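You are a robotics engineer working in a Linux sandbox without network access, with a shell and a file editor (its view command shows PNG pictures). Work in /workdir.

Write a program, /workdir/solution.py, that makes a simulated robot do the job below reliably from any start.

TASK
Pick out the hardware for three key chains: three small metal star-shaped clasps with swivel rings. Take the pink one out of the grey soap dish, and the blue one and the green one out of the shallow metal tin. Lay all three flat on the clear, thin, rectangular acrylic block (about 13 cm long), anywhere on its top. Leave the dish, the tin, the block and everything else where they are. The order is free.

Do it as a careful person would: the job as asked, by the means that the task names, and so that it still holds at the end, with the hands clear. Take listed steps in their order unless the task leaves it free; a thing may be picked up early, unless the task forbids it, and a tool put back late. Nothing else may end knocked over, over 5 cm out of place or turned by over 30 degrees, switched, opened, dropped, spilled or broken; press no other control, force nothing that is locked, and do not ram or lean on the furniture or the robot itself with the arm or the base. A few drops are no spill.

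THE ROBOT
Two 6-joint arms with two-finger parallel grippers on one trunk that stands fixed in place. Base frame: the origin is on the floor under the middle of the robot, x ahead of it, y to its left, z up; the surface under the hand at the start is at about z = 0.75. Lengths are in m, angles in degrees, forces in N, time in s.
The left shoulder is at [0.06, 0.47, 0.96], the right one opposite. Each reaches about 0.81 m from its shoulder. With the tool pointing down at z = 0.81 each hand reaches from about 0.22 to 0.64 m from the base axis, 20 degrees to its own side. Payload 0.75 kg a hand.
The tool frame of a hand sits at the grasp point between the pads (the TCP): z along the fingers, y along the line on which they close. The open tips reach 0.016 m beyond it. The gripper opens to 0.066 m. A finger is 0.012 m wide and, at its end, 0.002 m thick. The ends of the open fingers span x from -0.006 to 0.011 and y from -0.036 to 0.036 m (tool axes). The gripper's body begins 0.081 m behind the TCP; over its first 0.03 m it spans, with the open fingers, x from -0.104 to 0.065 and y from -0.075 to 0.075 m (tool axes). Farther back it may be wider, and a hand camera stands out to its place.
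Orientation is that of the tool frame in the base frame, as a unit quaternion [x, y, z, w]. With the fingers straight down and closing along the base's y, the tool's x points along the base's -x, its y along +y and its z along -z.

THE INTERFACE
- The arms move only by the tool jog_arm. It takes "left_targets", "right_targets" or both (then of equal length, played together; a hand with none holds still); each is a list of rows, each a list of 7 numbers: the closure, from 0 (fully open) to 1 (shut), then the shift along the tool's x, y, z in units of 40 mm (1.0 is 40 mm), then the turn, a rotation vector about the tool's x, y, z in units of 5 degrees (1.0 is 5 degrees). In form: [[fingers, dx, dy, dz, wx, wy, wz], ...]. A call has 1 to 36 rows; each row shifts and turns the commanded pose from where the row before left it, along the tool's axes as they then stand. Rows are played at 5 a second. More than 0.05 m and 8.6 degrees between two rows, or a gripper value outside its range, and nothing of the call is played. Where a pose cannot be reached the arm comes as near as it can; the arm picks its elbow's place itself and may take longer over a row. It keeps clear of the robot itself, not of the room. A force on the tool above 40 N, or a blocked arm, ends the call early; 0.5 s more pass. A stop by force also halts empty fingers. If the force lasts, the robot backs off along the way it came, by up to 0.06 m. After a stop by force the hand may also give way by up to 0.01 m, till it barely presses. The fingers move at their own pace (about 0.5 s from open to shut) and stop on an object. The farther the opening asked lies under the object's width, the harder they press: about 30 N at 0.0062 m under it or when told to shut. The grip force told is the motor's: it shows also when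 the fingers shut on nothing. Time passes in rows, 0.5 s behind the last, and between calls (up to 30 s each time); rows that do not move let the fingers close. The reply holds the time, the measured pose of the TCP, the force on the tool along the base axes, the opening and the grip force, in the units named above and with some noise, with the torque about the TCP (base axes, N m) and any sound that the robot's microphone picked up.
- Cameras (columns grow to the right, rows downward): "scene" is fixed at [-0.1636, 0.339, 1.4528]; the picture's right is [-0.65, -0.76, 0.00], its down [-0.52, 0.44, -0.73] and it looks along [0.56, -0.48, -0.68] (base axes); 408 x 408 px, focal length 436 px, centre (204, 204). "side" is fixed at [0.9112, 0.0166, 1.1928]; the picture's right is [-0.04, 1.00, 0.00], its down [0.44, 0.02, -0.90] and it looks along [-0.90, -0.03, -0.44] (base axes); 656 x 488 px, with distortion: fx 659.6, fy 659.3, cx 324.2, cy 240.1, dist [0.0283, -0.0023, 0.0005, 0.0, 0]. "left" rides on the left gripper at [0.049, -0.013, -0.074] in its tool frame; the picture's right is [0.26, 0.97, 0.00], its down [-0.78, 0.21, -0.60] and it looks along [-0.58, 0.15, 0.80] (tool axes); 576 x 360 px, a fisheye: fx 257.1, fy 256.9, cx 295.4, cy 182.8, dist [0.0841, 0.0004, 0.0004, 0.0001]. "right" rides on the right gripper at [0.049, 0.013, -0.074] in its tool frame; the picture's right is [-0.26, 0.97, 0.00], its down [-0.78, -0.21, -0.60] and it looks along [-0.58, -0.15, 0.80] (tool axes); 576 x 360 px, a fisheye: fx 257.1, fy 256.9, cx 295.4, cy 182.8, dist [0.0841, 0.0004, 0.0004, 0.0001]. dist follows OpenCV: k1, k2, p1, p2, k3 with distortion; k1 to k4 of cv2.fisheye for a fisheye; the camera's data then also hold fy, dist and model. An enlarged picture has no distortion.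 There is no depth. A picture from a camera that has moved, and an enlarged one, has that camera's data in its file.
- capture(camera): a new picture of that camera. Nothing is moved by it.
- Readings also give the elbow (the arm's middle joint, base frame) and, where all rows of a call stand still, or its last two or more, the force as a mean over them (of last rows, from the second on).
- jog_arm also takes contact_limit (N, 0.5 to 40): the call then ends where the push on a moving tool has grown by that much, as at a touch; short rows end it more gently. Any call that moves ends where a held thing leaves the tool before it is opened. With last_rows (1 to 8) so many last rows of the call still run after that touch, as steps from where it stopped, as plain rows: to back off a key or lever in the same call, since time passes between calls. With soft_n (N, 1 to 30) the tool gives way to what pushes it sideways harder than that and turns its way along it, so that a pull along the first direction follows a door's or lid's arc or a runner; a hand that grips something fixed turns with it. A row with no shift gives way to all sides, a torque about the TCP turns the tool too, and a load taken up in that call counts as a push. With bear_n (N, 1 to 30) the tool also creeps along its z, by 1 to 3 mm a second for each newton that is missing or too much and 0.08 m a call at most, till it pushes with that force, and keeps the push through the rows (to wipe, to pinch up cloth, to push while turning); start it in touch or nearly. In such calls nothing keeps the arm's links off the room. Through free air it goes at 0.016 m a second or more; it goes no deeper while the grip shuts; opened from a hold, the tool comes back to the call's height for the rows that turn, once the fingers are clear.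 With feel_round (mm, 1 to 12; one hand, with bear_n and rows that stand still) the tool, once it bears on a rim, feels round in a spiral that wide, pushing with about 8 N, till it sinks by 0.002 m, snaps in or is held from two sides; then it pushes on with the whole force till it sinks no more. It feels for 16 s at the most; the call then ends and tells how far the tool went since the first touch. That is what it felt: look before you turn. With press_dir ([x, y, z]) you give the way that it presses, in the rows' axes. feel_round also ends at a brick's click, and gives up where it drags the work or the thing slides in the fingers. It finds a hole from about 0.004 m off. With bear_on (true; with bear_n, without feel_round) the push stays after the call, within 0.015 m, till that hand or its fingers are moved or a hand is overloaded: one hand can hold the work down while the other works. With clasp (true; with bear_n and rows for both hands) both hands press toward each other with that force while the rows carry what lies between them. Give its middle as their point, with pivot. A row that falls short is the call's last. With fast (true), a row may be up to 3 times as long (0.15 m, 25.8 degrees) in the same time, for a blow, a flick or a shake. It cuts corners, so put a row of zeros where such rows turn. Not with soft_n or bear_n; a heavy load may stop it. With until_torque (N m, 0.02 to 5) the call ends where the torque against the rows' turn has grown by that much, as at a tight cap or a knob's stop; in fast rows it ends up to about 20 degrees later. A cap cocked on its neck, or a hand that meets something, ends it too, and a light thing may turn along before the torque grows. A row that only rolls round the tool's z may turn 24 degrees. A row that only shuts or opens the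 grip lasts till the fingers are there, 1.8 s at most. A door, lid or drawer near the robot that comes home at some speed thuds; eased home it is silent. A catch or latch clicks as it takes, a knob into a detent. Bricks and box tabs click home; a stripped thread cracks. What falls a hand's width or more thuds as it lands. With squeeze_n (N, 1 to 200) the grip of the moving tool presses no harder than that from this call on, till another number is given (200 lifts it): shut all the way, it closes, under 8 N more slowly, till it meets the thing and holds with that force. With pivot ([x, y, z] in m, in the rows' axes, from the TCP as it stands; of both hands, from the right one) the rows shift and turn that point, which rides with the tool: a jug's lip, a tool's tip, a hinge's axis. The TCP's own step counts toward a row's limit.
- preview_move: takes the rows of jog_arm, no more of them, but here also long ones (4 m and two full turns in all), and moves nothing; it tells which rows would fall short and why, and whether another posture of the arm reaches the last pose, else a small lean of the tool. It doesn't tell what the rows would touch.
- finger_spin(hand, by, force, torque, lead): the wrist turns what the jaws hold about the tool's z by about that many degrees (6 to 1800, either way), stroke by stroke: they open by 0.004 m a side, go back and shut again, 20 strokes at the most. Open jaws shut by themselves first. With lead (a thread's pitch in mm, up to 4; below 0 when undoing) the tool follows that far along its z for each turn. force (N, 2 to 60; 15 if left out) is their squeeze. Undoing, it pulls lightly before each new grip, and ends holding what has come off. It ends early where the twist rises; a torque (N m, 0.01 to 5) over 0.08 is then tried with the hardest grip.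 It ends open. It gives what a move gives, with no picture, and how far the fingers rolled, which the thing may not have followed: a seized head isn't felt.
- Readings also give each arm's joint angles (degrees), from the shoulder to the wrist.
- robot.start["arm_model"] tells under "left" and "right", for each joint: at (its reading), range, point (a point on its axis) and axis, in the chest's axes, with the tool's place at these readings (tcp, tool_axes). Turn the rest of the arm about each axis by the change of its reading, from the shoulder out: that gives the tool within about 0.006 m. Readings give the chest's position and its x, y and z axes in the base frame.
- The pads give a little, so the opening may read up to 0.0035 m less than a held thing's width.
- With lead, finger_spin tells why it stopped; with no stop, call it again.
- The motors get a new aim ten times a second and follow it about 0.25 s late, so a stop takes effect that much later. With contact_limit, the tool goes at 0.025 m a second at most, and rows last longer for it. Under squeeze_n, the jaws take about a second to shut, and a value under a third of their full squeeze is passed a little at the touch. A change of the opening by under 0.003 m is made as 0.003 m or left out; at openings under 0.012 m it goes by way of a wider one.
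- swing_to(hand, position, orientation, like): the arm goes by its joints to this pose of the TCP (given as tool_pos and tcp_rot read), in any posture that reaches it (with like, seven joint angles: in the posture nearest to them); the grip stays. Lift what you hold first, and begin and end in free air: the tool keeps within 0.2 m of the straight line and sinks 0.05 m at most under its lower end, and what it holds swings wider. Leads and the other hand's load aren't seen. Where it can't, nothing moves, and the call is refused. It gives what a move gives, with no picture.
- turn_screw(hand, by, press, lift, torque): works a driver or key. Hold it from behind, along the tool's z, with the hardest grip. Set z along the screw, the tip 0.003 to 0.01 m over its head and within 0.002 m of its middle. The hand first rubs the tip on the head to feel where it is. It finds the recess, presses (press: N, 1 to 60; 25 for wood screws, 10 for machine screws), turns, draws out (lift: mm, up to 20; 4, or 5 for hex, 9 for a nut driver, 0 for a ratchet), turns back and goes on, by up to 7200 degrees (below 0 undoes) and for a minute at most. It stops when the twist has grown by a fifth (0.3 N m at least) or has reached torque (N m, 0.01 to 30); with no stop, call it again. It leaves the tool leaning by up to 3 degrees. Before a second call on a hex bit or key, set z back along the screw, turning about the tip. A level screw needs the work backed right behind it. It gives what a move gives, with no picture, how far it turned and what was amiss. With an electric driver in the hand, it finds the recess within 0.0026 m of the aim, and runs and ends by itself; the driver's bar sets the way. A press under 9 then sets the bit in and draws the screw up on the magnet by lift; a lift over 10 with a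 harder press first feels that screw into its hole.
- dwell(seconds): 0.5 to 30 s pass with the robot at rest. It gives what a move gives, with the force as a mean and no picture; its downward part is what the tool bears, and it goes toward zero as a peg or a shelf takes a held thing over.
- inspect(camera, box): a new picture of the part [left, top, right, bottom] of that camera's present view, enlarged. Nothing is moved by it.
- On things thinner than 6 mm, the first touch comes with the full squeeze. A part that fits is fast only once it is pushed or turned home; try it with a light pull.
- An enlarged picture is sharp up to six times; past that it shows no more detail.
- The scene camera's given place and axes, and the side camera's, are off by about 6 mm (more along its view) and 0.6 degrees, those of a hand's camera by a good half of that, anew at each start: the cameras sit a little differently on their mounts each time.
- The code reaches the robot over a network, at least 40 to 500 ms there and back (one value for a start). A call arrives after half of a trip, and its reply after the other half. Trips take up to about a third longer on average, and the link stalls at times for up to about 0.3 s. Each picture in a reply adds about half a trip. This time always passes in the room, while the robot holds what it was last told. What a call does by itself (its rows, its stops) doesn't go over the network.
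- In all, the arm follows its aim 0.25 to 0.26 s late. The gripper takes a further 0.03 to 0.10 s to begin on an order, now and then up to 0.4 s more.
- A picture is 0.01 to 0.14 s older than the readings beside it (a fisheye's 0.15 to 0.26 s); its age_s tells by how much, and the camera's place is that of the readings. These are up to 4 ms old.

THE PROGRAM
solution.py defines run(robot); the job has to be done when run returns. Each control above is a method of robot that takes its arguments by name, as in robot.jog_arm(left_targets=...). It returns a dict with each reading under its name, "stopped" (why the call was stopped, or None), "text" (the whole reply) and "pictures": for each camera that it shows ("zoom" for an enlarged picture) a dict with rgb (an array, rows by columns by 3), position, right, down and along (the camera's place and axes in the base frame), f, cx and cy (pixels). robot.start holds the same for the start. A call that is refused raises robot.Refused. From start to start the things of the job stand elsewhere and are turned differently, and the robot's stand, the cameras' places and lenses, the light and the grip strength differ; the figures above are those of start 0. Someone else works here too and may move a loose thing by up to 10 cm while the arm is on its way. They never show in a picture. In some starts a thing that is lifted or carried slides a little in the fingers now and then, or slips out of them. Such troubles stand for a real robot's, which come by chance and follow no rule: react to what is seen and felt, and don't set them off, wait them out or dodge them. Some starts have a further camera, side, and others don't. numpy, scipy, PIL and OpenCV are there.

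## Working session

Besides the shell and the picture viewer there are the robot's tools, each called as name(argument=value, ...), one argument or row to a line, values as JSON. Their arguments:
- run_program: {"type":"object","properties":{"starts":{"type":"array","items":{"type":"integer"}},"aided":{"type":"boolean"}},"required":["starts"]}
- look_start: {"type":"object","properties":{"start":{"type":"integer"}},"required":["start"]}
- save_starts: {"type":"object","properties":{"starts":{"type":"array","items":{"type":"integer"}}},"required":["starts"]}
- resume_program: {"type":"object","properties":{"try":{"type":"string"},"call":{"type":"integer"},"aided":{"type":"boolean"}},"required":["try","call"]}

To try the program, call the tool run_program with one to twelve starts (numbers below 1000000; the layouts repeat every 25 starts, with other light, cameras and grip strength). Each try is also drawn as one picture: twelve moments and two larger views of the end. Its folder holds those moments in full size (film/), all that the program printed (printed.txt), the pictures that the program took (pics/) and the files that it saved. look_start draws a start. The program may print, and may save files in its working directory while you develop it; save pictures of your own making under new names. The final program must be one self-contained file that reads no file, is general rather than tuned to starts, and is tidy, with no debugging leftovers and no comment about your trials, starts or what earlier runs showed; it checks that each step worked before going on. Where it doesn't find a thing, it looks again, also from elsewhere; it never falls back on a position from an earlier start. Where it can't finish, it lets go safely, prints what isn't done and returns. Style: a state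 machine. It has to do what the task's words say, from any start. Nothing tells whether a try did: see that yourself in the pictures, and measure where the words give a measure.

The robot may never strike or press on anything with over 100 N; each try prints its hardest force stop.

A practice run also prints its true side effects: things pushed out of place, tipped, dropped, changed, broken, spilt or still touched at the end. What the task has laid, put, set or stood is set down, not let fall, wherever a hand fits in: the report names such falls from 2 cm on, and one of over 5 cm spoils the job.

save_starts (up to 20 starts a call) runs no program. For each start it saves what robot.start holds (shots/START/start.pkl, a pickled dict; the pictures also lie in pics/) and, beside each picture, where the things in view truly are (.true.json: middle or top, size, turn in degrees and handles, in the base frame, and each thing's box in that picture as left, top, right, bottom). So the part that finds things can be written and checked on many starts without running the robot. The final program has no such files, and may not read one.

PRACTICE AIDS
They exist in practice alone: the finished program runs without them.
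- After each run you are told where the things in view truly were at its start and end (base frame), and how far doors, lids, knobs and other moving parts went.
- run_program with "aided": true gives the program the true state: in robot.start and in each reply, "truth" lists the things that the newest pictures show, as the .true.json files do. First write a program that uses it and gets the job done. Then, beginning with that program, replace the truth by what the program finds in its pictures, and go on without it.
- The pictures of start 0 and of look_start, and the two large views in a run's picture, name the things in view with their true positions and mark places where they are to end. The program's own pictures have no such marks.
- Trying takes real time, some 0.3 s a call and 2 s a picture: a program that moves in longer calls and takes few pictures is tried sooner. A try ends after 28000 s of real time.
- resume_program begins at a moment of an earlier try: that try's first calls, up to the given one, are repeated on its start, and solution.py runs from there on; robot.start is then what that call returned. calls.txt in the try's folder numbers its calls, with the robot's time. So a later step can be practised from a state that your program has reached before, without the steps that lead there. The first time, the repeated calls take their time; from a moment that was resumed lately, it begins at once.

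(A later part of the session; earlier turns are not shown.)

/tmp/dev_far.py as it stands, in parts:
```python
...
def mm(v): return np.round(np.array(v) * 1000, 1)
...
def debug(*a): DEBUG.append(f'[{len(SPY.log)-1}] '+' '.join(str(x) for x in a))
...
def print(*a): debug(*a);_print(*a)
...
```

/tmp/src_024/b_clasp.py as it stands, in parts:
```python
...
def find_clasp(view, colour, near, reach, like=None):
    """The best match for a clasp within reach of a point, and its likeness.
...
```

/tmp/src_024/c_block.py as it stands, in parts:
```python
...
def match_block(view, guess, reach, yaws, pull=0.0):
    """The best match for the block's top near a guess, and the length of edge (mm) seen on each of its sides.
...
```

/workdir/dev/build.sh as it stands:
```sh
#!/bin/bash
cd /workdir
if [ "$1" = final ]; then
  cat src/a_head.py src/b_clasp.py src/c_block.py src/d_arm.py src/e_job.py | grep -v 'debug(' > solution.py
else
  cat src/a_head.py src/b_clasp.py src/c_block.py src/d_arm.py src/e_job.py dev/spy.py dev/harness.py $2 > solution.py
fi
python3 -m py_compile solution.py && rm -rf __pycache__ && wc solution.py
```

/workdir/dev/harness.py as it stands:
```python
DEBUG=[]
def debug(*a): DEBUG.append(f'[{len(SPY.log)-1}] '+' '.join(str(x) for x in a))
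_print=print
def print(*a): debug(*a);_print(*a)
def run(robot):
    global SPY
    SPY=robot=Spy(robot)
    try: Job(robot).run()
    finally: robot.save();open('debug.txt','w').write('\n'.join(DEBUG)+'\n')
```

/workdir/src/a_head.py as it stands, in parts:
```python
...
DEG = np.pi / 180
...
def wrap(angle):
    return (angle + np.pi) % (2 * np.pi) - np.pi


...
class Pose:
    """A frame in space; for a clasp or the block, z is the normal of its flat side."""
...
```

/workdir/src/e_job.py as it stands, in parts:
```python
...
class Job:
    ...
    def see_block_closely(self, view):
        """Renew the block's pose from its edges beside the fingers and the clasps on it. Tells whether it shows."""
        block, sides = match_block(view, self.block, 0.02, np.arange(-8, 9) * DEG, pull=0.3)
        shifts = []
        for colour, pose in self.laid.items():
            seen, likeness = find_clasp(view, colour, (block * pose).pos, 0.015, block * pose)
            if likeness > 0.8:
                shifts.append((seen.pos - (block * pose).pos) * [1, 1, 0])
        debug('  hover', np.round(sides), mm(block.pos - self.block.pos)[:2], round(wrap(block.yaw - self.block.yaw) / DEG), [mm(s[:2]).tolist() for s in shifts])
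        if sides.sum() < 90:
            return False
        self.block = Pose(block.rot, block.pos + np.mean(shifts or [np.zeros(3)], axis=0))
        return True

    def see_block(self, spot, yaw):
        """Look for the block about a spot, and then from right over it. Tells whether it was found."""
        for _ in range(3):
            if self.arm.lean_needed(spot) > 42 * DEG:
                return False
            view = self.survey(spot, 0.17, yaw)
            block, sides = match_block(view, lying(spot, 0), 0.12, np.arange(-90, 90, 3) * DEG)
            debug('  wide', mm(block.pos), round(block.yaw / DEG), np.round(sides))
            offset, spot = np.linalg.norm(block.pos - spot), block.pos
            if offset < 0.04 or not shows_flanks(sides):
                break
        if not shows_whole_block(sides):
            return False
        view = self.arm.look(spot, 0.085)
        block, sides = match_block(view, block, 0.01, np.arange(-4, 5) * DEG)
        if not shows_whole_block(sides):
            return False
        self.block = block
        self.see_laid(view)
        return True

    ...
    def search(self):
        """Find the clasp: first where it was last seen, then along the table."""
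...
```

```bash
cd /workdir; cat runs/031_start211/debug.txt | cut -c1-200; echo; cat runs/031_start208/debug.txt | cut -c1-200 | head -12
```

```text
[4] fingers left [-1.5  5.1 -0.4] 0.73 0
[6] fingers right [3.1 0.9 0.1] 0.66 0
[8] pick blue [364.9 149.9] 54  [0.34 0.54 0.8 ] -> 0
[22]   wide [297.6 -24.6 759. ] 15 [ 0. 61. 98. 71.]
[44] grip blue skew [-1.9 -0.3  4.2] yaw -107 miss [ 0.7 -0.8 -0.1] True
[48]   held 0.0192 0.96 [ 1.   0.1 -0.3] [3. 1.] 5
[59]   hover [  0.  50.  20. 137.] [ 0.6 -1.9] 0 []
[59]   held 0.0192 0.95 [ 0.7  0.1 -0.1] [2. 2.] 6
[59]   place [ 2.5 -3.5] yaw -68 lean 0 shift 1.7
[73]   wide [295.1 -26.4 759. ] 15 [ 0. 68. 94. 87.]
[74]   laid blue 0.98 [ 7.  -9.4] edge 4.0 clear 100.0
[76] pick green [372.9 194.8] -60  [0.31 0.48 0.53 0.68] -> 0
[78]   wide [296.  -26.1 759. ] 15 [ 0. 63. 97. 83.]
[79]   laid blue 0.98 [ 6.2 -9. ] edge 4.3 clear 100.0
[102] grip green skew [-1.7 -0.4  4.6] yaw -114 miss [-1.2 -0.9 -1.2] True
[106]   held 0.025 0.86 [-2.5 -0.  -1.5] [3. 0.] -4
[119]   hover [ 0. 29. 93. 83.] [-2.4 -2.7] 0 [[1.3, 2.9]]
[119]   held 0.025 0.87 [-3. -0. -1.] [ 3. -0.] -5
[119]   place [-24.9   3.5] yaw 165 lean 0 shift 0.7
[133]   wide [295.4 -27.8 759. ] 15 [ 0. 63. 83. 84.]
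[134]   laid blue 0.98 [ 6.7 -8.3] edge 5.0 clear 100.0
[134]   laid green 0.97 [-24.    5.8] edge 6.4 clear 11.2
[139] pick pink [ 355.9 -217.5] -63  [0.48 0.68 0.79 1.52] -> 0
[153]   wide [294.3 -17.8 759. ] 12 [ 0. 61. 74. 64.]
[154]   laid blue 0.98 [ 6.5 -8.5] edge 4.7 clear 100.0
[154]   laid green 0.97 [-23.8   5.4] edge 6.8 clear 10.9
[182] grip pink skew [ 1.8  4.2 -4.6] yaw -120 miss [-0.4  0.3 -2. ] True
[186]   held 0.025 0.87 [ 0.6 -0.4 -2.7] [2. 2.] 3
[200]   hover [ 0. 35. 31. 17.] [-5.6 -3. ] -2 [[0.8, -2.4], [-0.7, -4.2]]
[220] pick pink [ 336.5 -211.5] -70  [1.05 0.74 0.84 1.57] -> 1
[222]   wide [289.  -16.9 759. ] 12 [ 0. 60. 53. 85.]
[223]   laid blue 0.98 [ 6.9 -8.6] edge 4.7 clear 100.0
[223]   laid green 0.97 [-23.4   4.9] edge 7.2 clear 10.8
[247] grip pink skew [ 2.3  4.3 -3.5] yaw 166 miss [-0.9 -0.8 -1.2] True
[251]   held 0.0236 0.91 [ 0.8  0.1 -1.4] [5. 2.] -7
[264]   hover [  0.  46. 117.  26.] [ 3.  -7.5] 4 [[-1.5, 0.9]]
[264]   held 0.0234 0.93 [ 0.9  0.1 -1.1] [5. 1.] -7
[264]   place [35.5  9. ] yaw 153 lean 0 shift 4.2
[275]   wide [288.  -13.8 759. ] 15 [  0.  59. 114.  31.]
[278]   wide [284.6 -14.7 759. ] 15 [  0.  54. 137.  47.]
[279]   laid blue 0.98 [ 9.9 -8.9] edge 4.5 clear 100.0
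[279]   laid green 0.97 [-19.9   5.7] edge 6.7 clear 10.9
[279]   laid pink 0.97 [39.8 13.3] edge -1.3 clear 7.5
[280] All three clasps lie on the block.

[4] fingers left [-0.6  2.   2. ] 0.83 0
[8] fingers right [-0.5  2.6 -2.3] 0.72 -20
[10]   search blue [0.32  0.18  0.758] 0.74 [421.8 100.4 748.6]
[10] pick blue [416.7 102.4] 54  [0.14 0.39 1.24] -> 0
[21] search, blue clasp: the clasp did not keep still
[24] pick blue [396.  117.4] -2  [0.31 0.38 0.65] -> 0
[38]   wide [363.9 -22.3 759. ] -3 [  0.  66. 104. 114.]
[40]   wide [363.9 -22.3 759. ] -3 [  0.  64.  83. 110.]
[63] grip blue skew [-1.3  0.3  2.6] yaw -165 miss [-1.2  1.1  1. ] True
[67]   held 0.0191 0.9 [ 1.5  0.2 -0.5] [ 2. -0.] 7
[79]   hover [  0.  48.  40. 147.] [-5.2 -1.6] -3 []
[79]   held 0.0156 0.97 [9.5 1.  0.4] [3. 2.] 25
```

View /workdir/runs/031_start211/film.png

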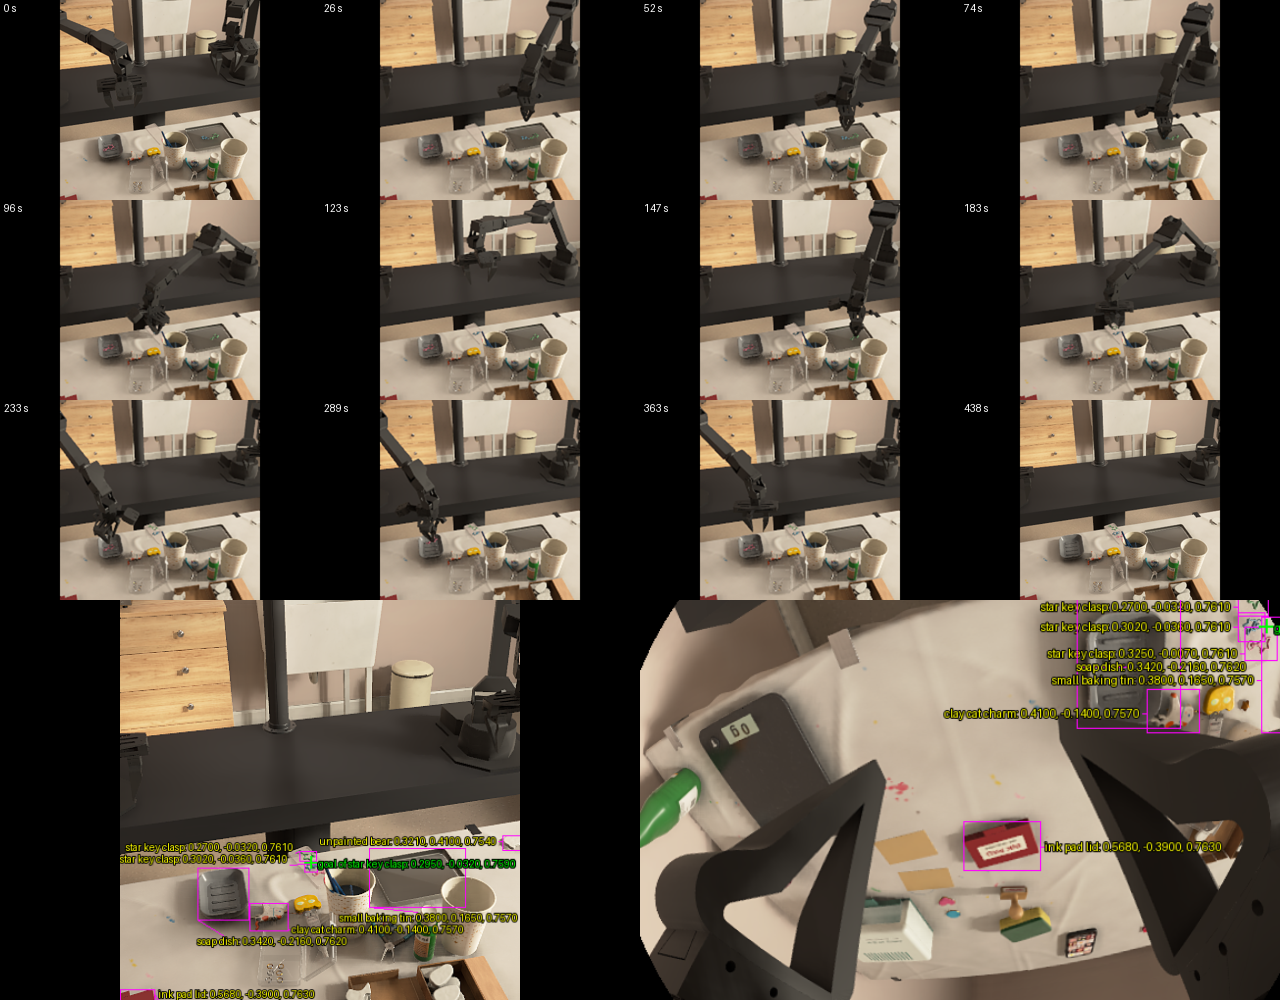

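```bash
cd /workdir; python3 - <<'E'
p='src/e_job.py'
s=open(p).read()
old=s[s.index("        block, sides = match_block(view, self.block, 0.02, np.arange(-8, 9) * DEG, pull=0.3)"):s.index("    def see_block(self, spot, yaw):")]
new='''        match, sides = match_block(view, self.block, 0.02, np.arange(-8, 9) * DEG, pull=0.3)
        outlined = sides.sum() > 90
        block, shifts = match if outlined else self.block, []
        for colour, pose in self.laid.items():
            seen, likeness = find_clasp(view, colour, (block * pose).pos, 0.015, block * pose)
            if likeness > 0.8:
                shifts.append((seen.pos - (block * pose).pos) * [1, 1, 0])
        debug('  hover', np.round(sides), mm(block.pos - self.block.pos)[:2], round(wrap(block.yaw - self.block.yaw) / DEG), [mm(s[:2]).tolist() for s in shifts])
        self.block = Pose(block.rot, block.pos + np.mean(shifts or [np.zeros(3)], axis=0))
        return outlined or bool(shifts)

'''
s=s.replace(old,new)
open(p,'w').write(s)
E
dev/build.sh; grep -h hover runs/0{19,20,21,22,23,25,31}*/debug.txt | python3 -c "
import sys,re
v=[]
for l in sys.stdin:
    m=re.search(r'hover \[(.*?)\]',l); s=sum(float(x) for x in m.group(1).split()); v.append((s,l.strip()))
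v.sort()
print(len(v))
for s,l in v[:12]: print(s,l)
"
```

```text
 1169  6558 55472 solution.py
127
5.0 [98]   hover [-3.  0.  2.  6.] [-4.3 -1.2] 7 []
27.0 [424]   hover [-0. 33. -0. -6.] [-2.7  2.4] 4 []
29.0 [289]   hover [21.  0.  2.  6.] [-0.4  2.2] 3 []
30.0 [127]   hover [-5. -2. -3. 40.] [0. 0.] 4 []
30.0 [546]   hover [ 0.  5. -3. 28.] [ 2.8 -5.1] -1 []
35.0 [263]   hover [ 7.  5. 11. 12.] [ 4.4 -9.7] 1 []
39.0 [474]   hover [ 0. 33.  8. -2.] [-3. -0.] -7 []
42.0 [225]   hover [ 0. 10. 15. 17.] [ 0.5 -7.6] 6 []
71.0 [384]   hover [-1. 30.  5. 37.] [0.6 2.8] 0 []
74.0 [250]   hover [ 0.  0. 22. 52.] [-0.7  2.9] -2 []
83.0 [200]   hover [ 0. 35. 31. 17.] [-5.6 -3. ] -2 [[0.8, -2.4], [-0.7, -4.2]]
94.0 [364]   hover [ 0. 40.  6. 48.] [-0.7 -1.2] 0 [[-0.6, 1.9], [2.3, 0.8]]
```

run_program(
  starts=[211,225,226,227,228,229,230,231,232,233],
  aided=true,
)

```text
start 211: the program ran to its end; ended at 408 s after 276 calls; force stops 0; side effects: none; picture: runs/032_start211/film.png
truly, at the start (base frame, m): star key clasp middle [0.338, -0.219, 0.761], turned -95.0 degrees; acrylic block top [0.298, -0.029, 0.759], turned -164.0 degrees; star key clasp middle [0.371, 0.146, 0.756], turned -90.0 degrees; star key clasp middle [0.37, 0.196, 0.756], turned -90.0 degrees; thick paintbrush middle [0.481, -0.033, 0.845], turned 124.0 degrees; clay cat charm middle [0.41, -0.14, 0.757], turned -90.0 degrees; medium paintbrush middle [0.487, -0.018, 0.832], turned 127.0 degrees; yellow swivel ring middle [0.405, -0.117, 0.752], turned to -0.0 degrees (shut -100.0, open 100.0); pink clasp gate middle [0.33, -0.226, 0.762], turned to -0.0 degrees (shut 0.0, open 28.0); soap dish middle [0.34, -0.22, 0.762], turned 0.0 degrees; pink swivel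 ring middle [0.348, -0.242, 0.761], turned to 2.8 degrees (shut 0.0, open 360.0); case snap tab middle [0.52, -0.052, 0.817], turned to -0.0 degrees (shut 0.0, open 25.0); thin paintbrush middle [0.485, -0.007, 0.826], turned 154.0 degrees; bear key charm middle [0.396, -0.067, 0.754], turned -90.0 degrees; paper rinse cup middle [0.469, -0.009, 0.806], turned -90.0 degrees; case lid middle [0.533, -0.076, 0.786], turned to 136.2 degrees (shut 0.0, open 136.0)
truly, at the end (base frame, m): star key clasp middle [0.329, -0.013, 0.761], turned -118.0 degrees; acrylic block top [0.296, -0.03, 0.759], turned -163.0 degrees; star key clasp middle [0.304, -0.033, 0.761], turned -55.0 degrees; star key clasp middle [0.273, -0.036, 0.761], turned -160.0 degrees; unpainted bear middle [0.321, 0.41, 0.754], turned -75.0 degrees; unpainted bear middle [0.301, 0.48, 0.754], turned -110.0 degrees; unpainted heart middle [0.384, 0.45, 0.754], turned -80.0 degrees; soap dish middle [0.34, -0.22, 0.762], turned 0.0 degrees; unpainted heart middle [0.399, 0.515, 0.754], turned -125.0 degrees; acrylic clay roller middle [0.36, 0.593, 0.762], turned -87.0 degrees; small baking tin middle [0.378, 0.17, 0.757], turned -89.0 degrees; silicone clay shaper middle [0.51, 0.455, 0.753], turned 7.0 degrees; varnish brush middle [0.54, 0.41, 0.754], turned -10.0 degrees; clay cat charm middle [0.41, -0.14, 0.757], turned -90.0 degrees; ink pad lid middle [0.568, -0.39, 0.763], turned to -0.0 degrees (shut 0.0, open 170.0); charm clasp middle [0.407, -0.137, 0.752], turned to 0.0 degrees (shut 0.0, open 360.0)
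truly, parts that move: yellow swivel ring turns from -100 (shut) to 100 (open) degrees: -0 at the start, -0 to -0 on the way, -0 at the end; pink clasp gate turns from 0 (shut) to 28 (open) degrees: -0 at the start, -0 to -0 on the way, -0 at the end; pink swivel ring turns from 0 (shut) to 360 (open) degrees: 2.8 at the start, 2.8 to 2.8 on the way, 2.8 at the end; case snap tab turns from 0 (shut) to 25 (open) degrees: -0 at the start, -0 to -0 on the way, -0 at the end; case lid turns from 0 (shut) to 136 (open) degrees: 136.2 at the start, 136.2 to 136.2 on the way, 136.2 at the end; green clasp gate turns from 0 (shut) to 28 (open) degrees: -0 at the start, -0 to -0 on the way, -0 at the end; green swivel ring turns from 0 (shut) to 360 (open) degrees: 0 at the start, 0 to 0 on the way, 0 at the end; blue clasp gate turns from 0 (shut) to 28 (open) degrees: -0 at the start, -0 to 3.1 on the way, -0 at the end
search, blue clasp: the clasp is not where it was
All three clasps lie on the block.

start 225: the program ran to its end; ended at 291 s after 230 calls; force stops 0; side effects: none; picture: runs/032_start225/film.png
truly, at the start (base frame, m): star key clasp middle [0.338, -0.219, 0.761], turned -95.0 degrees; acrylic block top [0.301, -0.06, 0.759], turned -87.0 degrees; star key clasp middle [0.371, 0.146, 0.756], turned -90.0 degrees; star key clasp middle [0.37, 0.196, 0.756], turned -90.0 degrees; clay cat charm middle [0.41, -0.14, 0.757], turned -90.0 degrees; pink clasp gate middle [0.33, -0.226, 0.762], turned to -0.0 degrees (shut 0.0, open 28.0); soap dish middle [0.34, -0.22, 0.762], turned 0.0 degrees; pink swivel ring middle [0.348, -0.242, 0.761], turned to 2.8 degrees (shut 0.0, open 360.0); thick paintbrush middle [0.481,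 -0.033, 0.845], turned 124.0 degrees; yellow swivel ring middle [0.405, -0.117, 0.752], turned to -0.0 degrees (shut -100.0, open 100.0); bottle cap middle [0.562, 0.096, 0.841], turned -43.0 degrees; blue swivel ring middle [0.377, 0.158, 0.756], turned to -0.0 degrees (shut 0.0, open 360.0); blue clasp gate middle [0.365, 0.151, 0.756], turned to -0.0 degrees (shut 0.0, open 28.0); green swivel ring middle [0.383, 0.173, 0.756], turned to 0.0 degrees (shut 0.0, open 360.0); medium paintbrush middle [0.487, -0.018, 0.832], turned 127.0 degrees; small baking tin middle [0.37, 0.17, 0.757], turned -90.0 degrees
truly, at the end (base frame, m): star key clasp middle [0.301, -0.087, 0.761], turned -78.0 degrees; acrylic block top [0.305, -0.058, 0.759], turned -87.0 degrees; star key clasp middle [0.298, -0.056, 0.761], turned -141.0 degrees; star key clasp middle [0.295, -0.012, 0.761], turned -70.0 degrees; unpainted bear middle [0.321, 0.41, 0.754], turned -75.0 degrees; unpainted bear middle [0.301, 0.48, 0.754], turned -110.0 degrees; unpainted heart middle [0.384, 0.45, 0.754], turned -80.0 degrees; soap dish middle [0.338, -0.218, 0.762], turned 0.0 degrees; unpainted heart middle [0.399, 0.515, 0.754], turned -125.0 degrees; acrylic clay roller middle [0.36, 0.593, 0.762], turned -87.0 degrees; silicone clay shaper middle [0.51, 0.455, 0.753], turned 7.0 degrees; small baking tin middle [0.367, 0.171, 0.757], turned -90.0 degrees; varnish brush middle [0.54, 0.41, 0.754], turned -10.0 degrees; ink pad lid middle [0.568, -0.39, 0.763], turned to -0.0 degrees (shut 0.0, open 170.0); clay cat charm middle [0.41, -0.14, 0.757], turned -90.0 degrees; ink pad middle [0.57, -0.39, 0.755], turned -82.0 degrees
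truly, parts that move: pink clasp gate turns from 0 (shut) to 28 (open) degrees: -0 at the start, -0 to -0 on the way, -0 at the end; pink swivel ring turns from 0 (shut) to 360 (open) degrees: 2.8 at the start, 2.8 to 2.9 on the way, 2.9 at the end; yellow swivel ring turns from -100 (shut) to 100 (open) degrees: -0 at the start, -0 to -0 on the way, -0 at the end; blue swivel ring turns from 0 (shut) to 360 (open) degrees: -0 at the start, -0 to -0 on the way, 0 at the end; blue clasp gate turns from 0 (shut) to 28 (open) degrees: -0 at the start, -0 to 3.6 on the way, -0 at the end; green swivel ring turns from 0 (shut) to 360 (open) degrees: 0 at the start, 0 to 0 on the way, 0 at the end; green clasp gate turns from 0 (shut) to 28 (open) degrees: -0 at the start, -0 to -0 on the way, -0 at the end; pliers handle turns from 0 (shut) to 34 (open) degrees: -0 at the start, -0 to -0 on the way, -0 at the end
All three clasps lie on the block.

start 226: the program ran to its end; ended at 295 s after 215 calls; force stops 0; side effects: none; picture: runs/032_start226/film.png
truly, at the start (base frame, m): star key clasp middle [0.338, -0.219, 0.761], turned -95.0 degrees; acrylic block top [0.303, -0.031, 0.759], turned -47.0 degrees; star key clasp middle [0.371, 0.146, 0.756], turned -90.0 degrees; star key clasp middle [0.37, 0.196, 0.756], turned -90.0 degrees; green swivel ring middle [0.383, 0.173, 0.756], turned to 0.0 degrees (shut 0.0, open 360.0); blue swivel ring middle [0.377, 0.158, 0.756], turned to -0.0 degrees (shut 0.0, open 360.0); small baking tin middle [0.37, 0.17, 0.757], turned -90.0 degrees; bottle cap middle [0.562, 0.096, 0.841], turned -43.0 degrees; paper cup middle [0.552, 0.168, 0.806], turned -90.0 degrees; thin paintbrush middle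 [0.485, -0.007, 0.826], turned 154.0 degrees; medium paintbrush middle [0.487, -0.018, 0.832], turned 127.0 degrees; thick paintbrush middle [0.481, -0.033, 0.845], turned 124.0 degrees; paper rinse cup middle [0.469, -0.009, 0.806], turned -90.0 degrees; crumpled tissue middle [0.493, 0.061, 0.757]; paint bottle middle [0.562, 0.096, 0.796], turned -43.0 degrees; jewellery pliers middle [0.521, 0.073, 0.754], turned -90.0 degrees
truly, at the end (base frame, m): star key clasp middle [0.323, -0.063, 0.761], turned -29.0 degrees; acrylic block top [0.306, -0.039, 0.759], turned -46.0 degrees; star key clasp middle [0.305, -0.037, 0.761], turned -110.0 degrees; star key clasp middle [0.28, -0.002, 0.761], turned -117.0 degrees; unpainted bear middle [0.321, 0.41, 0.754], turned -75.0 degrees; unpainted bear middle [0.301, 0.48, 0.754], turned -110.0 degrees; unpainted heart middle [0.384, 0.45, 0.754], turned -80.0 degrees; soap dish middle [0.34, -0.22, 0.762], turned 0.0 degrees; unpainted heart middle [0.399, 0.515, 0.754], turned -125.0 degrees; acrylic clay roller middle [0.36, 0.593, 0.762], turned -87.0 degrees; silicone clay shaper middle [0.51, 0.455, 0.753], turned 7.0 degrees; small baking tin middle [0.373, 0.167, 0.757], turned -90.0 degrees; varnish brush middle [0.54, 0.41, 0.754], turned -10.0 degrees; clay cat charm middle [0.41, -0.14, 0.757], turned -90.0 degrees; ink pad lid middle [0.568, -0.39, 0.763], turned to -0.0 degrees (shut 0.0, open 170.0); charm clasp middle [0.407, -0.137, 0.752], turned to 0.0 degrees (shut 0.0, open 360.0)
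truly, parts that move: green swivel ring turns from 0 (shut) to 360 (open) degrees: 0 at the start, 0 to 0 on the way, 0 at the end; blue swivel ring turns from 0 (shut) to 360 (open) degrees: -0 at the start, -0 to -0 on the way, -0 at the end; pink clasp gate turns from 0 (shut) to 28 (open) degrees: -0 at the start, -0 to -0 on the way, -0 at the end; yellow swivel ring turns from -100 (shut) to 100 (open) degrees: -0 at the start, -0 to -0 on the way, -0 at the end; pink swivel ring turns from 0 (shut) to 360 (open) degrees: 2.8 at the start, 2.8 to 2.8 on the way, 2.8 at the end; green clasp gate turns from 0 (shut) to 28 (open) degrees: -0 at the start, -0 to -0 on the way, -0 at the end; blue clasp gate turns from 0 (shut) to 28 (open) degrees: -0 at the start, -0 to 3.9 on the way, -0 at the end; pliers handle turns from 0 (shut) to 34 (open) degrees: -0 at the start, -0 to -0 on the way, -0 at the end
All three clasps lie on the block.

start 227: the program ran to its end; ended at 357 s after 271 calls; force stops 0; side effects: clasp pink tipped; picture: runs/032_start227/film.png
truly, at the start (base frame, m): star key clasp middle [0.338, -0.219, 0.761], turned -95.0 degrees; acrylic block top [0.295, -0.004, 0.759], turned 11.0 degrees; star key clasp middle [0.371, 0.146, 0.756], turned -90.0 degrees; star key clasp middle [0.37, 0.196, 0.756], turned -90.0 degrees; green clasp gate middle [0.363, 0.187, 0.756], turned to -0.0 degrees (shut 0.0, open 28.0); green swivel ring middle [0.383, 0.173, 0.756], turned to 0.0 degrees (shut 0.0, open 360.0); blue swivel ring middle [0.377, 0.158, 0.756], turned to -0.0 degrees (shut 0.0, open 360.0); blue clasp gate middle [0.365, 0.151, 0.756], turned to -0.0 degrees (shut 0.0, open 28.0); small baking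 tin middle [0.37, 0.17, 0.757], turned -90.0 degrees; bottle cap middle [0.562, 0.096, 0.841], turned -43.0 degrees; thick paintbrush middle [0.481, -0.033, 0.845], turned 124.0 degrees; paper cup middle [0.552, 0.168, 0.806], turned -90.0 degrees; acrylic block middle [0.295, -0.004, 0.754], turned 11.0 degrees; medium paintbrush middle [0.487, -0.017, 0.832], turned 127.0 degrees; thin paintbrush middle [0.485, -0.006, 0.826], turned 154.0 degrees; bear key charm middle [0.396, -0.067, 0.754], turned -90.0 degrees
truly, at the end (base frame, m): star key clasp middle [0.33, 0.012, 0.761], turned -53.0 degrees; acrylic block top [0.3, -0.001, 0.759], turned 11.0 degrees; star key clasp middle [0.303, -0.004, 0.761], turned -66.0 degrees; star key clasp middle [0.274, -0.001, 0.761], turned -159.0 degrees; unpainted bear middle [0.321, 0.41, 0.754], turned -75.0 degrees; unpainted bear middle [0.301, 0.48, 0.754], turned -110.0 degrees; unpainted heart middle [0.384, 0.45, 0.754], turned -80.0 degrees; soap dish middle [0.341, -0.22, 0.762], turned -1.0 degrees; unpainted heart middle [0.399, 0.516, 0.754], turned -125.0 degrees; acrylic clay roller middle [0.36, 0.593, 0.762], turned -87.0 degrees; silicone clay shaper middle [0.51, 0.455, 0.753], turned 7.0 degrees; small baking tin middle [0.38, 0.165, 0.757], turned -90.0 degrees; varnish brush middle [0.54, 0.41, 0.754], turned -10.0 degrees; clay cat charm middle [0.41, -0.14, 0.757], turned -90.0 degrees; ink pad lid middle [0.568, -0.39, 0.763], turned to -0.0 degrees (shut 0.0, open 170.0); charm clasp middle [0.407, -0.137, 0.752], turned to 0.0 degrees (shut 0.0, open 360.0)
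truly, parts that move: green clasp gate turns from 0 (shut) to 28 (open) degrees: -0 at the start, -0 to -0 on the way, -0 at the end; green swivel ring turns from 0 (shut) to 360 (open) degrees: 0 at the start, 0 to 0 on the way, -0 at the end; blue swivel ring turns from 0 (shut) to 360 (open) degrees: -0 at the start, -0 to -0 on the way, -0 at the end; blue clasp gate turns from 0 (shut) to 28 (open) degrees: -0 at the start, -0 to 2.9 on the way, -0 at the end; yellow swivel ring turns from -100 (shut) to 100 (open) degrees: -0 at the start, -0 to -0 on the way, -0 at the end; pink swivel ring turns from 0 (shut) to 360 (open) degrees: 2.8 at the start, -1.4 to 2.8 on the way, -1.4 at the end; pink clasp gate turns from 0 (shut) to 28 (open) degrees: -0 at the start, -0 to -0 on the way, -0 at the end; pliers handle turns from 0 (shut) to 34 (open) degrees: -0 at the start, -0 to -0 on the way, -0 at the end
carry, pink clasp: the right arm was stopped: stopped in row 3 (right hand): the held thing left the tool; the commanded pose is now the measured one
All three clasps lie on the block.

start 228: the program ran to its end; ended at 323 s after 232 calls; force stops 0; side effects: none; picture: runs/032_start228/film.png
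truly, at the start (base frame, m): star key clasp middle [0.338, -0.219, 0.761], turned -95.0 degrees; acrylic block top [0.29, -0.023, 0.759], turned 56.0 degrees; star key clasp middle [0.371, 0.146, 0.756], turned -90.0 degrees; star key clasp middle [0.37, 0.196, 0.756], turned -90.0 degrees; clay cat charm middle [0.41, -0.14, 0.757], turned -90.0 degrees; green clasp gate middle [0.363, 0.187, 0.756], turned to -0.0 degrees (shut 0.0, open 28.0); green swivel ring middle [0.383, 0.173, 0.756], turned to 0.0 degrees (shut 0.0, open 360.0); soap dish middle [0.34, -0.22, 0.762], turned 0.0 degrees; pink swivel ring middle [0.348, -0.242, 0.761], turned to 2.8 degrees (shut 0.0, open 360.0); blue swivel ring middle [0.377, 0.158, 0.756], turned to -0.0 degrees (shut 0.0, open 360.0); small baking tin middle [0.37, 0.17, 0.757], turned -90.0 degrees; blue clasp gate middle [0.365, 0.151, 0.756], turned to -0.0 degrees (shut 0.0, open 28.0); thick paintbrush middle [0.481, -0.033, 0.845], turned 124.0 degrees; yellow swivel ring middle [0.405, -0.117, 0.752], turned to -0.0 degrees (shut -100.0, open 100.0); bear key charm middle [0.396, -0.067, 0.754], turned -90.0 degrees; medium paintbrush middle [0.487, -0.018, 0.832], turned 127.0 degrees
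truly, at the end (base frame, m): star key clasp middle [0.266, -0.051, 0.761], turned -7.0 degrees; acrylic block top [0.291, -0.017, 0.759], turned 56.0 degrees; star key clasp middle [0.287, -0.017, 0.761], turned -176.0 degrees; star key clasp middle [0.312, 0.017, 0.761], turned -108.0 degrees; unpainted bear middle [0.321, 0.41, 0.754], turned -75.0 degrees; unpainted bear middle [0.301, 0.48, 0.754], turned -110.0 degrees; unpainted heart middle [0.384, 0.45, 0.754], turned -80.0 degrees; soap dish middle [0.339, -0.219, 0.762], turned 0.0 degrees; unpainted heart middle [0.399, 0.515, 0.754], turned -125.0 degrees; acrylic clay roller middle [0.36, 0.593, 0.762], turned -87.0 degrees; silicone clay shaper middle [0.51, 0.455, 0.753], turned 7.0 degrees; small baking tin middle [0.373, 0.167, 0.757], turned -90.0 degrees; varnish brush middle [0.54, 0.41, 0.754], turned -10.0 degrees; clay cat charm middle [0.41, -0.14, 0.757], turned -90.0 degrees; ink pad lid middle [0.568, -0.39, 0.763], turned to -0.0 degrees (shut 0.0, open 170.0); charm clasp middle [0.407, -0.137, 0.752], turned to 0.0 degrees (shut 0.0, open 360.0)
truly, parts that move: green clasp gate turns from 0 (shut) to 28 (open) degrees: -0 at the start, -0 to -0 on the way, -0 at the end; green swivel ring turns from 0 (shut) to 360 (open) degrees: 0 at the start, -0.2 to 0 on the way, -0.2 at the end; pink swivel ring turns from 0 (shut) to 360 (open) degrees: 2.8 at the start, 2.8 to 2.8 on the way, 2.8 at the end; blue swivel ring turns from 0 (shut) to 360 (open) degrees: -0 at the start, -0 to 0.1 on the way, 0.1 at the end; blue clasp gate turns from 0 (shut) to 28 (open) degrees: -0 at the start, -0 to 3.9 on the way, -0 at the end; yellow swivel ring turns from -100 (shut) to 100 (open)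 degrees: -0 at the start, -0 to -0 on the way, -0 at the end; pink clasp gate turns from 0 (shut) to 28 (open) degrees: -0 at the start, -0 to -0 on the way, -0 at the end; pliers handle turns from 0 (shut) to 34 (open) degrees: -0 at the start, -0 to -0 on the way, -0 at the end
All three clasps lie on the block.

start 229: the program ran to its end; ended at 622 s after 395 calls; force stops 0; side effects: none; picture: runs/032_start229/film.png
truly, at the start (base frame, m): star key clasp middle [0.338, -0.219, 0.761], turned -95.0 degrees; acrylic block top [0.296, -0.032, 0.759], turned 54.0 degrees; star key clasp middle [0.371, 0.146, 0.756], turned -90.0 degrees; star key clasp middle [0.37, 0.196, 0.756], turned -90.0 degrees; thick paintbrush middle [0.481, -0.033, 0.845], turned 124.0 degrees; medium paintbrush middle [0.487, -0.017, 0.832], turned 127.0 degrees; clay cat charm middle [0.41, -0.14, 0.757], turned -90.0 degrees; yellow clasp gate middle [0.418, -0.14, 0.752], turned to -0.0 degrees (shut 0.0, open 28.0); yellow swivel ring middle [0.405, -0.117, 0.752], turned to -0.0 degrees (shut -100.0, open 100.0); case snap tab middle [0.52, -0.052, 0.817], turned to -0.0 degrees (shut 0.0, open 25.0); thin paintbrush middle [0.485, -0.006, 0.826], turned 154.0 degrees; soap dish middle [0.34, -0.22, 0.762], turned 0.0 degrees; pink clasp gate middle [0.331, -0.226, 0.762], turned to -0.0 degrees (shut 0.0, open 28.0); bear key charm middle [0.396, -0.067, 0.754], turned -90.0 degrees; paper rinse cup middle [0.469, -0.008, 0.806], turned -90.0 degrees; pink swivel ring middle [0.348, -0.242, 0.761], turned to 2.8 degrees (shut 0.0, open 360.0)
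truly, at the end (base frame, m): star key clasp middle [0.291, -0.051, 0.761], turned 158.0 degrees; acrylic block top [0.3, -0.029, 0.759], turned 54.0 degrees; star key clasp middle [0.299, -0.023, 0.761], turned 179.0 degrees; star key clasp middle [0.323, 0.01, 0.761], turned -105.0 degrees; unpainted bear middle [0.321, 0.41, 0.754], turned -75.0 degrees; unpainted bear middle [0.301, 0.48, 0.754], turned -110.0 degrees; unpainted heart middle [0.384, 0.45, 0.754], turned -80.0 degrees; unpainted heart middle [0.399, 0.516, 0.754], turned -125.0 degrees; soap dish middle [0.353, -0.186, 0.762], turned -9.0 degrees; acrylic clay roller middle [0.36, 0.593, 0.762], turned -87.0 degrees; small baking tin middle [0.363, 0.172, 0.757], turned -90.0 degrees; silicone clay shaper middle [0.51, 0.455, 0.753], turned 7.0 degrees; varnish brush middle [0.54, 0.41, 0.754], turned -10.0 degrees; ink pad lid middle [0.568, -0.39, 0.763], turned to -0.0 degrees (shut 0.0, open 170.0); clay cat charm middle [0.41, -0.14, 0.757], turned -90.0 degrees; ink pad middle [0.57, -0.39, 0.755], turned -82.0 degrees
truly, parts that move: yellow clasp gate turns from 0 (shut) to 28 (open) degrees: -0 at the start, -0 to -0 on the way, -0 at the end; yellow swivel ring turns from -100 (shut) to 100 (open) degrees: -0 at the start, -0 to -0 on the way, -0 at the end; case snap tab turns from 0 (shut) to 25 (open) degrees: -0 at the start, -0 to -0 on the way, -0 at the end; pink clasp gate turns from 0 (shut) to 28 (open) degrees: -0 at the start, -0 to 28 on the way, -0 at the end; pink swivel ring turns from 0 (shut) to 360 (open) degrees: 2.8 at the start, 2.8 to 169.6 on the way, 169.6 at the end; green clasp gate turns from 0 (shut) to 28 (open) degrees: -0 at the start, -0 to -0 on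 the way, -0 at the end; green swivel ring turns from 0 (shut) to 360 (open) degrees: 0 at the start, 0 to 0 on the way, 0 at the end; blue clasp gate turns from 0 (shut) to 28 (open) degrees: -0 at the start, -0 to 3.2 on the way, -0 at the end
search, blue clasp: the clasp did not keep still
grip, pink clasp: the fingers did not close on the clasp alone
seat, pink clasp: something keeps the fingers from coming down
seat, pink clasp: something keeps the fingers from coming down
seat, pink clasp: something keeps the fingers from coming down
All three clasps lie on the block.

start 230: the program ran to its end; ended at 315 s after 235 calls; force stops 0; side effects: none; picture: runs/032_start230/film.png
truly, at the start (base frame, m): star key clasp middle [0.288, -0.169, 0.761], turned -95.0 degrees; acrylic block top [0.238, -0.034, 0.759], turned 92.0 degrees; star key clasp middle [0.321, 0.196, 0.756], turned -90.0 degrees; star key clasp middle [0.32, 0.246, 0.756], turned -90.0 degrees; thick paintbrush middle [0.431, 0.017, 0.845], turned 124.0 degrees; acrylic block middle [0.238, -0.034, 0.754], turned 92.0 degrees; bear key charm middle [0.346, -0.017, 0.754], turned -90.0 degrees; yellow swivel ring middle [0.355, -0.067, 0.752], turned to -0.0 degrees (shut -100.0, open 100.0); clay cat charm middle [0.36, -0.09, 0.757], turned -90.0 degrees; medium paintbrush middle [0.437, 0.033, 0.832], turned 127.0 degrees; thin paintbrush middle [0.435, 0.044, 0.826], turned 154.0 degrees; paper rinse cup middle [0.419, 0.042, 0.806], turned -90.0 degrees; clay star bead middle [0.362, 0.037, 0.754], turned -90.0 degrees; soap dish middle [0.29, -0.17, 0.762], turned 0.0 degrees; pink clasp gate middle [0.281, -0.176, 0.762], turned to -0.0 degrees (shut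 0.0, open 28.0); case snap tab middle [0.47, -0.002, 0.817], turned to -0.0 degrees (shut 0.0, open 25.0)
truly, at the end (base frame, m): star key clasp middle [0.231, -0.076, 0.761], turned 21.0 degrees; acrylic block top [0.236, -0.036, 0.759], turned 92.0 degrees; star key clasp middle [0.231, -0.038, 0.761], turned -137.0 degrees; star key clasp middle [0.231, 0.008, 0.761], turned -120.0 degrees; unpainted bear middle [0.271, 0.46, 0.754], turned -75.0 degrees; unpainted heart middle [0.334, 0.5, 0.754], turned -80.0 degrees; unpainted bear middle [0.251, 0.53, 0.754], turned -110.0 degrees; small baking tin middle [0.328, 0.215, 0.757], turned -90.0 degrees; unpainted heart middle [0.349, 0.566, 0.754], turned -125.0 degrees; soap dish middle [0.288, -0.169, 0.762], turned 0.0 degrees; ink pad lid middle [0.518, -0.34, 0.763], turned to -0.0 degrees (shut 0.0, open 170.0); silicone clay shaper middle [0.46, 0.505, 0.753], turned 7.0 degrees; varnish brush middle [0.49, 0.46, 0.754], turned -10.0 degrees; ink pad middle [0.52, -0.34, 0.755], turned -82.0 degrees; paper cup middle [0.502, 0.218, 0.806], turned -90.0 degrees; kraft backing card middle [0.5, -0.49, 0.75], turned -85.0 degrees
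truly, parts that move: yellow swivel ring turns from -100 (shut) to 100 (open) degrees: -0 at the start, -0 to -0 on the way, -0 at the end; pink clasp gate turns from 0 (shut) to 28 (open) degrees: -0 at the start, -0 to -0 on the way, -0 at the end; case snap tab turns from 0 (shut) to 25 (open) degrees: -0 at the start, -0 to -0 on the way, -0 at the end; green clasp gate turns from 0 (shut) to 28 (open) degrees: -0 at the start, -0 to -0 on the way, -0 at the end; green swivel ring turns from 0 (shut) to 360 (open) degrees: 0 at the start, 0 to 0 on the way, 0 at the end; blue swivel ring turns from 0 (shut) to 360 (open) degrees: -0 at the start, -0 to -0 on the way, -0 at the end; blue clasp gate turns from 0 (shut) to 28 (open) degrees: -0 at the start, -0 to 2.9 on the way, -0 at the end; pink swivel ring turns from 0 (shut) to 360 (open) degrees: 2.8 at the start, 2.8 to 2.8 on the way, 2.8 at the end
All three clasps lie on the block.

start 231: the program ran to its end; ended at 335 s after 211 calls; force stops 0; side effects: none; picture: runs/032_start231/film.png
truly, at the start (base frame, m): star key clasp middle [0.338, -0.219, 0.761], turned -95.0 degrees; acrylic block top [0.298, -0.006, 0.759], turned 79.0 degrees; star key clasp middle [0.371, 0.146, 0.756], turned -90.0 degrees; star key clasp middle [0.37, 0.196, 0.756], turned -90.0 degrees; thick paintbrush middle [0.481, -0.033, 0.845], turned 124.0 degrees; clay cat charm middle [0.41, -0.14, 0.757], turned -90.0 degrees; medium paintbrush middle [0.487, -0.017, 0.832], turned 127.0 degrees; yellow clasp gate middle [0.418, -0.14, 0.752], turned to -0.0 degrees (shut 0.0, open 28.0); yellow swivel ring middle [0.405, -0.117, 0.752], turned to -0.0 degrees (shut -100.0, open 100.0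); case snap tab middle [0.52, -0.052, 0.817], turned to -0.0 degrees (shut 0.0, open 25.0); thin paintbrush middle [0.485, -0.006, 0.826], turned 154.0 degrees; bear key charm middle [0.396, -0.067, 0.754], turned -90.0 degrees; soap dish middle [0.34, -0.22, 0.762], turned 0.0 degrees; pink clasp gate middle [0.331, -0.226, 0.762], turned to -0.0 degrees (shut 0.0, open 28.0); paper rinse cup middle [0.469, -0.008, 0.806], turned -90.0 degrees; pink swivel ring middle [0.348, -0.242, 0.761], turned to 2.8 degrees (shut 0.0, open 360.0)
truly, at the end (base frame, m): star key clasp middle [0.282, -0.046, 0.761], turned 13.0 degrees; acrylic block top [0.296, -0.007, 0.759], turned 80.0 degrees; star key clasp middle [0.291, -0.003, 0.761], turned -153.0 degrees; star key clasp middle [0.298, 0.039, 0.761], turned -85.0 degrees; unpainted bear middle [0.321, 0.41, 0.754], turned -75.0 degrees; unpainted bear middle [0.301, 0.48, 0.754], turned -110.0 degrees; unpainted heart middle [0.384, 0.45, 0.754], turned -80.0 degrees; soap dish middle [0.337, -0.218, 0.762], turned 0.0 degrees; unpainted heart middle [0.399, 0.516, 0.754], turned -125.0 degrees; acrylic clay roller middle [0.36, 0.593, 0.762], turned -87.0 degrees; silicone clay shaper middle [0.51, 0.455, 0.753], turned 7.0 degrees; small baking tin middle [0.367, 0.17, 0.757], turned -90.0 degrees; varnish brush middle [0.54, 0.41, 0.754], turned -10.0 degrees; ink pad lid middle [0.568, -0.39, 0.763], turned to -0.0 degrees (shut 0.0, open 170.0); clay cat charm middle [0.41, -0.14, 0.757], turned -90.0 degrees; ink pad middle [0.57, -0.39, 0.755], turned -82.0 degrees
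truly, parts that move: yellow clasp gate turns from 0 (shut) to 28 (open) degrees: -0 at the start, -0 to -0 on the way, -0 at the end; yellow swivel ring turns from -100 (shut) to 100 (open) degrees: -0 at the start, -0 to -0 on the way, -0 at the end; case snap tab turns from 0 (shut) to 25 (open) degrees: -0 at the start, -0 to -0 on the way, -0 at the end; pink clasp gate turns from 0 (shut) to 28 (open) degrees: -0 at the start, -0 to -0 on the way, -0 at the end; pink swivel ring turns from 0 (shut) to 360 (open) degrees: 2.8 at the start, 2.8 to 2.8 on the way, 2.8 at the end; green clasp gate turns from 0 (shut) to 28 (open) degrees: -0 at the start, -0 to -0 on the way, -0 at the end; green swivel ring turns from 0 (shut) to 360 (open) degrees: 0 at the start, 0 to 0 on the way, -0 at the end; blue clasp gate turns from 0 (shut) to 28 (open) degrees: -0 at the start, -0 to 3 on the way, -0 at the end
All three clasps lie on the block.

start 232: the program ran to its end; ended at 279 s after 252 calls; force stops 0; side effects: none; picture: runs/032_start232/film.png
truly, at the start (base frame, m): star key clasp middle [0.288, -0.169, 0.761], turned -95.0 degrees; acrylic block top [0.257, -0.009, 0.759], turned -71.0 degrees; star key clasp middle [0.321, 0.196, 0.756], turned -90.0 degrees; star key clasp middle [0.32, 0.246, 0.756], turned -90.0 degrees; green swivel ring middle [0.333, 0.223, 0.756], turned to 0.0 degrees (shut 0.0, open 360.0); green clasp gate middle [0.313, 0.237, 0.756], turned to -0.0 degrees (shut 0.0, open 28.0); paper cup middle [0.502, 0.218, 0.806], turned -90.0 degrees; blue swivel ring middle [0.327, 0.208, 0.756], turned to -0.0 degrees (shut 0.0, open 360.0); bottle cap middle [0.512, 0.146, 0.841], turned -43.0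 degrees; small baking tin middle [0.32, 0.22, 0.757], turned -90.0 degrees; blue clasp gate middle [0.315, 0.201, 0.756], turned to -0.0 degrees (shut 0.0, open 28.0); thick paintbrush middle [0.431, 0.017, 0.845], turned 124.0 degrees; medium paintbrush middle [0.437, 0.033, 0.832], turned 127.0 degrees; thin paintbrush middle [0.435, 0.044, 0.826], turned 154.0 degrees; jewellery pliers middle [0.471, 0.124, 0.754], turned -90.0 degrees; acrylic block middle [0.257, -0.009, 0.754], turned -71.0 degrees
truly, at the end (base frame, m): star key clasp middle [0.265, -0.044, 0.761], turned 32.0 degrees; acrylic block top [0.255, -0.001, 0.759], turned -72.0 degrees; star key clasp middle [0.253, -0.01, 0.761], turned -131.0 degrees; star key clasp middle [0.247, 0.037, 0.761], turned -112.0 degrees; unpainted bear middle [0.271, 0.46, 0.754], turned -75.0 degrees; unpainted heart middle [0.334, 0.5, 0.754], turned -80.0 degrees; unpainted bear middle [0.251, 0.53, 0.754], turned -110.0 degrees; small baking tin middle [0.33, 0.213, 0.757], turned -90.0 degrees; unpainted heart middle [0.349, 0.566, 0.754], turned -125.0 degrees; silicone clay shaper middle [0.46, 0.505, 0.753], turned 7.0 degrees; soap dish middle [0.292, -0.166, 0.762], turned -2.0 degrees; varnish brush middle [0.49, 0.46, 0.754], turned -10.0 degrees; ink pad lid middle [0.518, -0.34, 0.763], turned to -0.0 degrees (shut 0.0, open 170.0); paper cup middle [0.502, 0.218, 0.806], turned -90.0 degrees; ink pad middle [0.52, -0.34, 0.755], turned -82.0 degrees; kraft backing card middle [0.5, -0.49, 0.75], turned -85.0 degrees
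truly, parts that move: green swivel ring turns from 0 (shut) to 360 (open) degrees: 0 at the start, 0 to 0 on the way, 0 at the end; green clasp gate turns from 0 (shut) to 28 (open) degrees: -0 at the start, -0 to -0 on the way, -0 at the end; blue swivel ring turns from 0 (shut) to 360 (open) degrees: -0 at the start, -0 to -0 on the way, 0 at the end; blue clasp gate turns from 0 (shut) to 28 (open) degrees: -0 at the start, -0 to 3.1 on the way, -0 at the end; pink swivel ring turns from 0 (shut) to 360 (open) degrees: 2.8 at the start, 2.8 to 2.8 on the way, 2.8 at the end; pliers handle turns from 0 (shut) to 34 (open) degrees: -0 at the start, -0 to -0 on the way, -0 at the end; case snap tab turns from 0 (shut) to 25 (open) degrees: -0 at the start, -0 to -0 on the way, -0 at the end; yellow swivel ring turns from -100 (shut) to 100 (open) degrees: -0 at the start, -0 to -0 on the way, -0 at the end
All three clasps lie on the block.

start 233: the program ran to its end; ended at 318 s after 237 calls; force stops 0; side effects: none; picture: runs/032_start233/film.png
truly, at the start (base frame, m): star key clasp middle [0.388, -0.269, 0.761], turned -95.0 degrees; acrylic block top [0.359, -0.029, 0.759], turned -5.0 degrees; star key clasp middle [0.421, 0.096, 0.756], turned -90.0 degrees; star key clasp middle [0.42, 0.146, 0.756], turned -90.0 degrees; green clasp gate middle [0.413, 0.137, 0.756], turned to -0.0 degrees (shut 0.0, open 28.0); green swivel ring middle [0.433, 0.123, 0.756], turned to 0.0 degrees (shut 0.0, open 360.0); small baking tin middle [0.42, 0.12, 0.757], turned -90.0 degrees; blue clasp gate middle [0.415, 0.101, 0.756], turned to -0.0 degrees (shut 0.0, open 28.0); blue swivel ring middle [0.427, 0.108, 0.756], turned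 to -0.0 degrees (shut 0.0, open 360.0); pink clasp gate middle [0.38, -0.276, 0.762], turned to -0.0 degrees (shut 0.0, open 28.0); pink swivel ring middle [0.398, -0.292, 0.761], turned to 2.8 degrees (shut 0.0, open 360.0); soap dish middle [0.39, -0.27, 0.762], turned 0.0 degrees; thick paintbrush middle [0.531, -0.083, 0.845], turned 124.0 degrees; clay cat charm middle [0.46, -0.19, 0.757], turned -90.0 degrees; yellow swivel ring middle [0.455, -0.167, 0.752], turned to -0.0 degrees (shut -100.0, open 100.0); medium paintbrush middle [0.537, -0.068, 0.832], turned 127.0 degrees
truly, at the end (base frame, m): star key clasp middle [0.396, -0.019, 0.761], turned -132.0 degrees; acrylic block top [0.36, -0.03, 0.759], turned -5.0 degrees; star key clasp middle [0.367, -0.033, 0.761], turned -77.0 degrees; star key clasp middle [0.334, -0.027, 0.761], turned 175.0 degrees; unpainted bear middle [0.371, 0.36, 0.754], turned -75.0 degrees; unpainted bear middle [0.351, 0.43, 0.754], turned -110.0 degrees; soap dish middle [0.389, -0.268, 0.762], turned 0.0 degrees; unpainted heart middle [0.434, 0.4, 0.754], turned -80.0 degrees; unpainted heart middle [0.449, 0.465, 0.754], turned -125.0 degrees; acrylic clay roller middle [0.41, 0.543, 0.762], turned -87.0 degrees; clay cat charm middle [0.46, -0.19, 0.757], turned -90.0 degrees; yellow swivel ring middle [0.455, -0.167, 0.752], turned to -0.0 degrees (shut -100.0, open 100.0); varnish brush middle [0.59, 0.36, 0.754], turned -10.0 degrees; soft clay lump middle [0.405, 0.66, 0.767]; bear key charm middle [0.446, -0.117, 0.754], turned -90.0 degrees; small baking tin middle [0.434, 0.11, 0.757], turned -90.0 degrees
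truly, parts that move: green clasp gate turns from 0 (shut) to 28 (open) degrees: -0 at the start, -0 to -0 on the way, -0 at the end; green swivel ring turns from 0 (shut) to 360 (open) degrees: 0 at the start, 0 to 0 on the way, 0 at the end; blue clasp gate turns from 0 (shut) to 28 (open) degrees: -0 at the start, -0 to 3 on the way, -0 at the end; blue swivel ring turns from 0 (shut) to 360 (open) degrees: -0 at the start, -0.1 to -0 on the way, -0.1 at the end; pink clasp gate turns from 0 (shut) to 28 (open) degrees: -0 at the start, -0 to -0 on the way, -0 at the end; pink swivel ring turns from 0 (shut) to 360 (open) degrees: 2.8 at the start, 2.8 to 2.8 on the way, 2.8 at the end; yellow swivel ring turns from -100 (shut) to 100 (open) degrees: -0 at the start, -0 to -0 on the way, -0 at the end; case snap tab turns from 0 (shut) to 25 (open) degrees: -0 at the start, -0 to -0 on the way, -0 at the end
All three clasps lie on the block.
```

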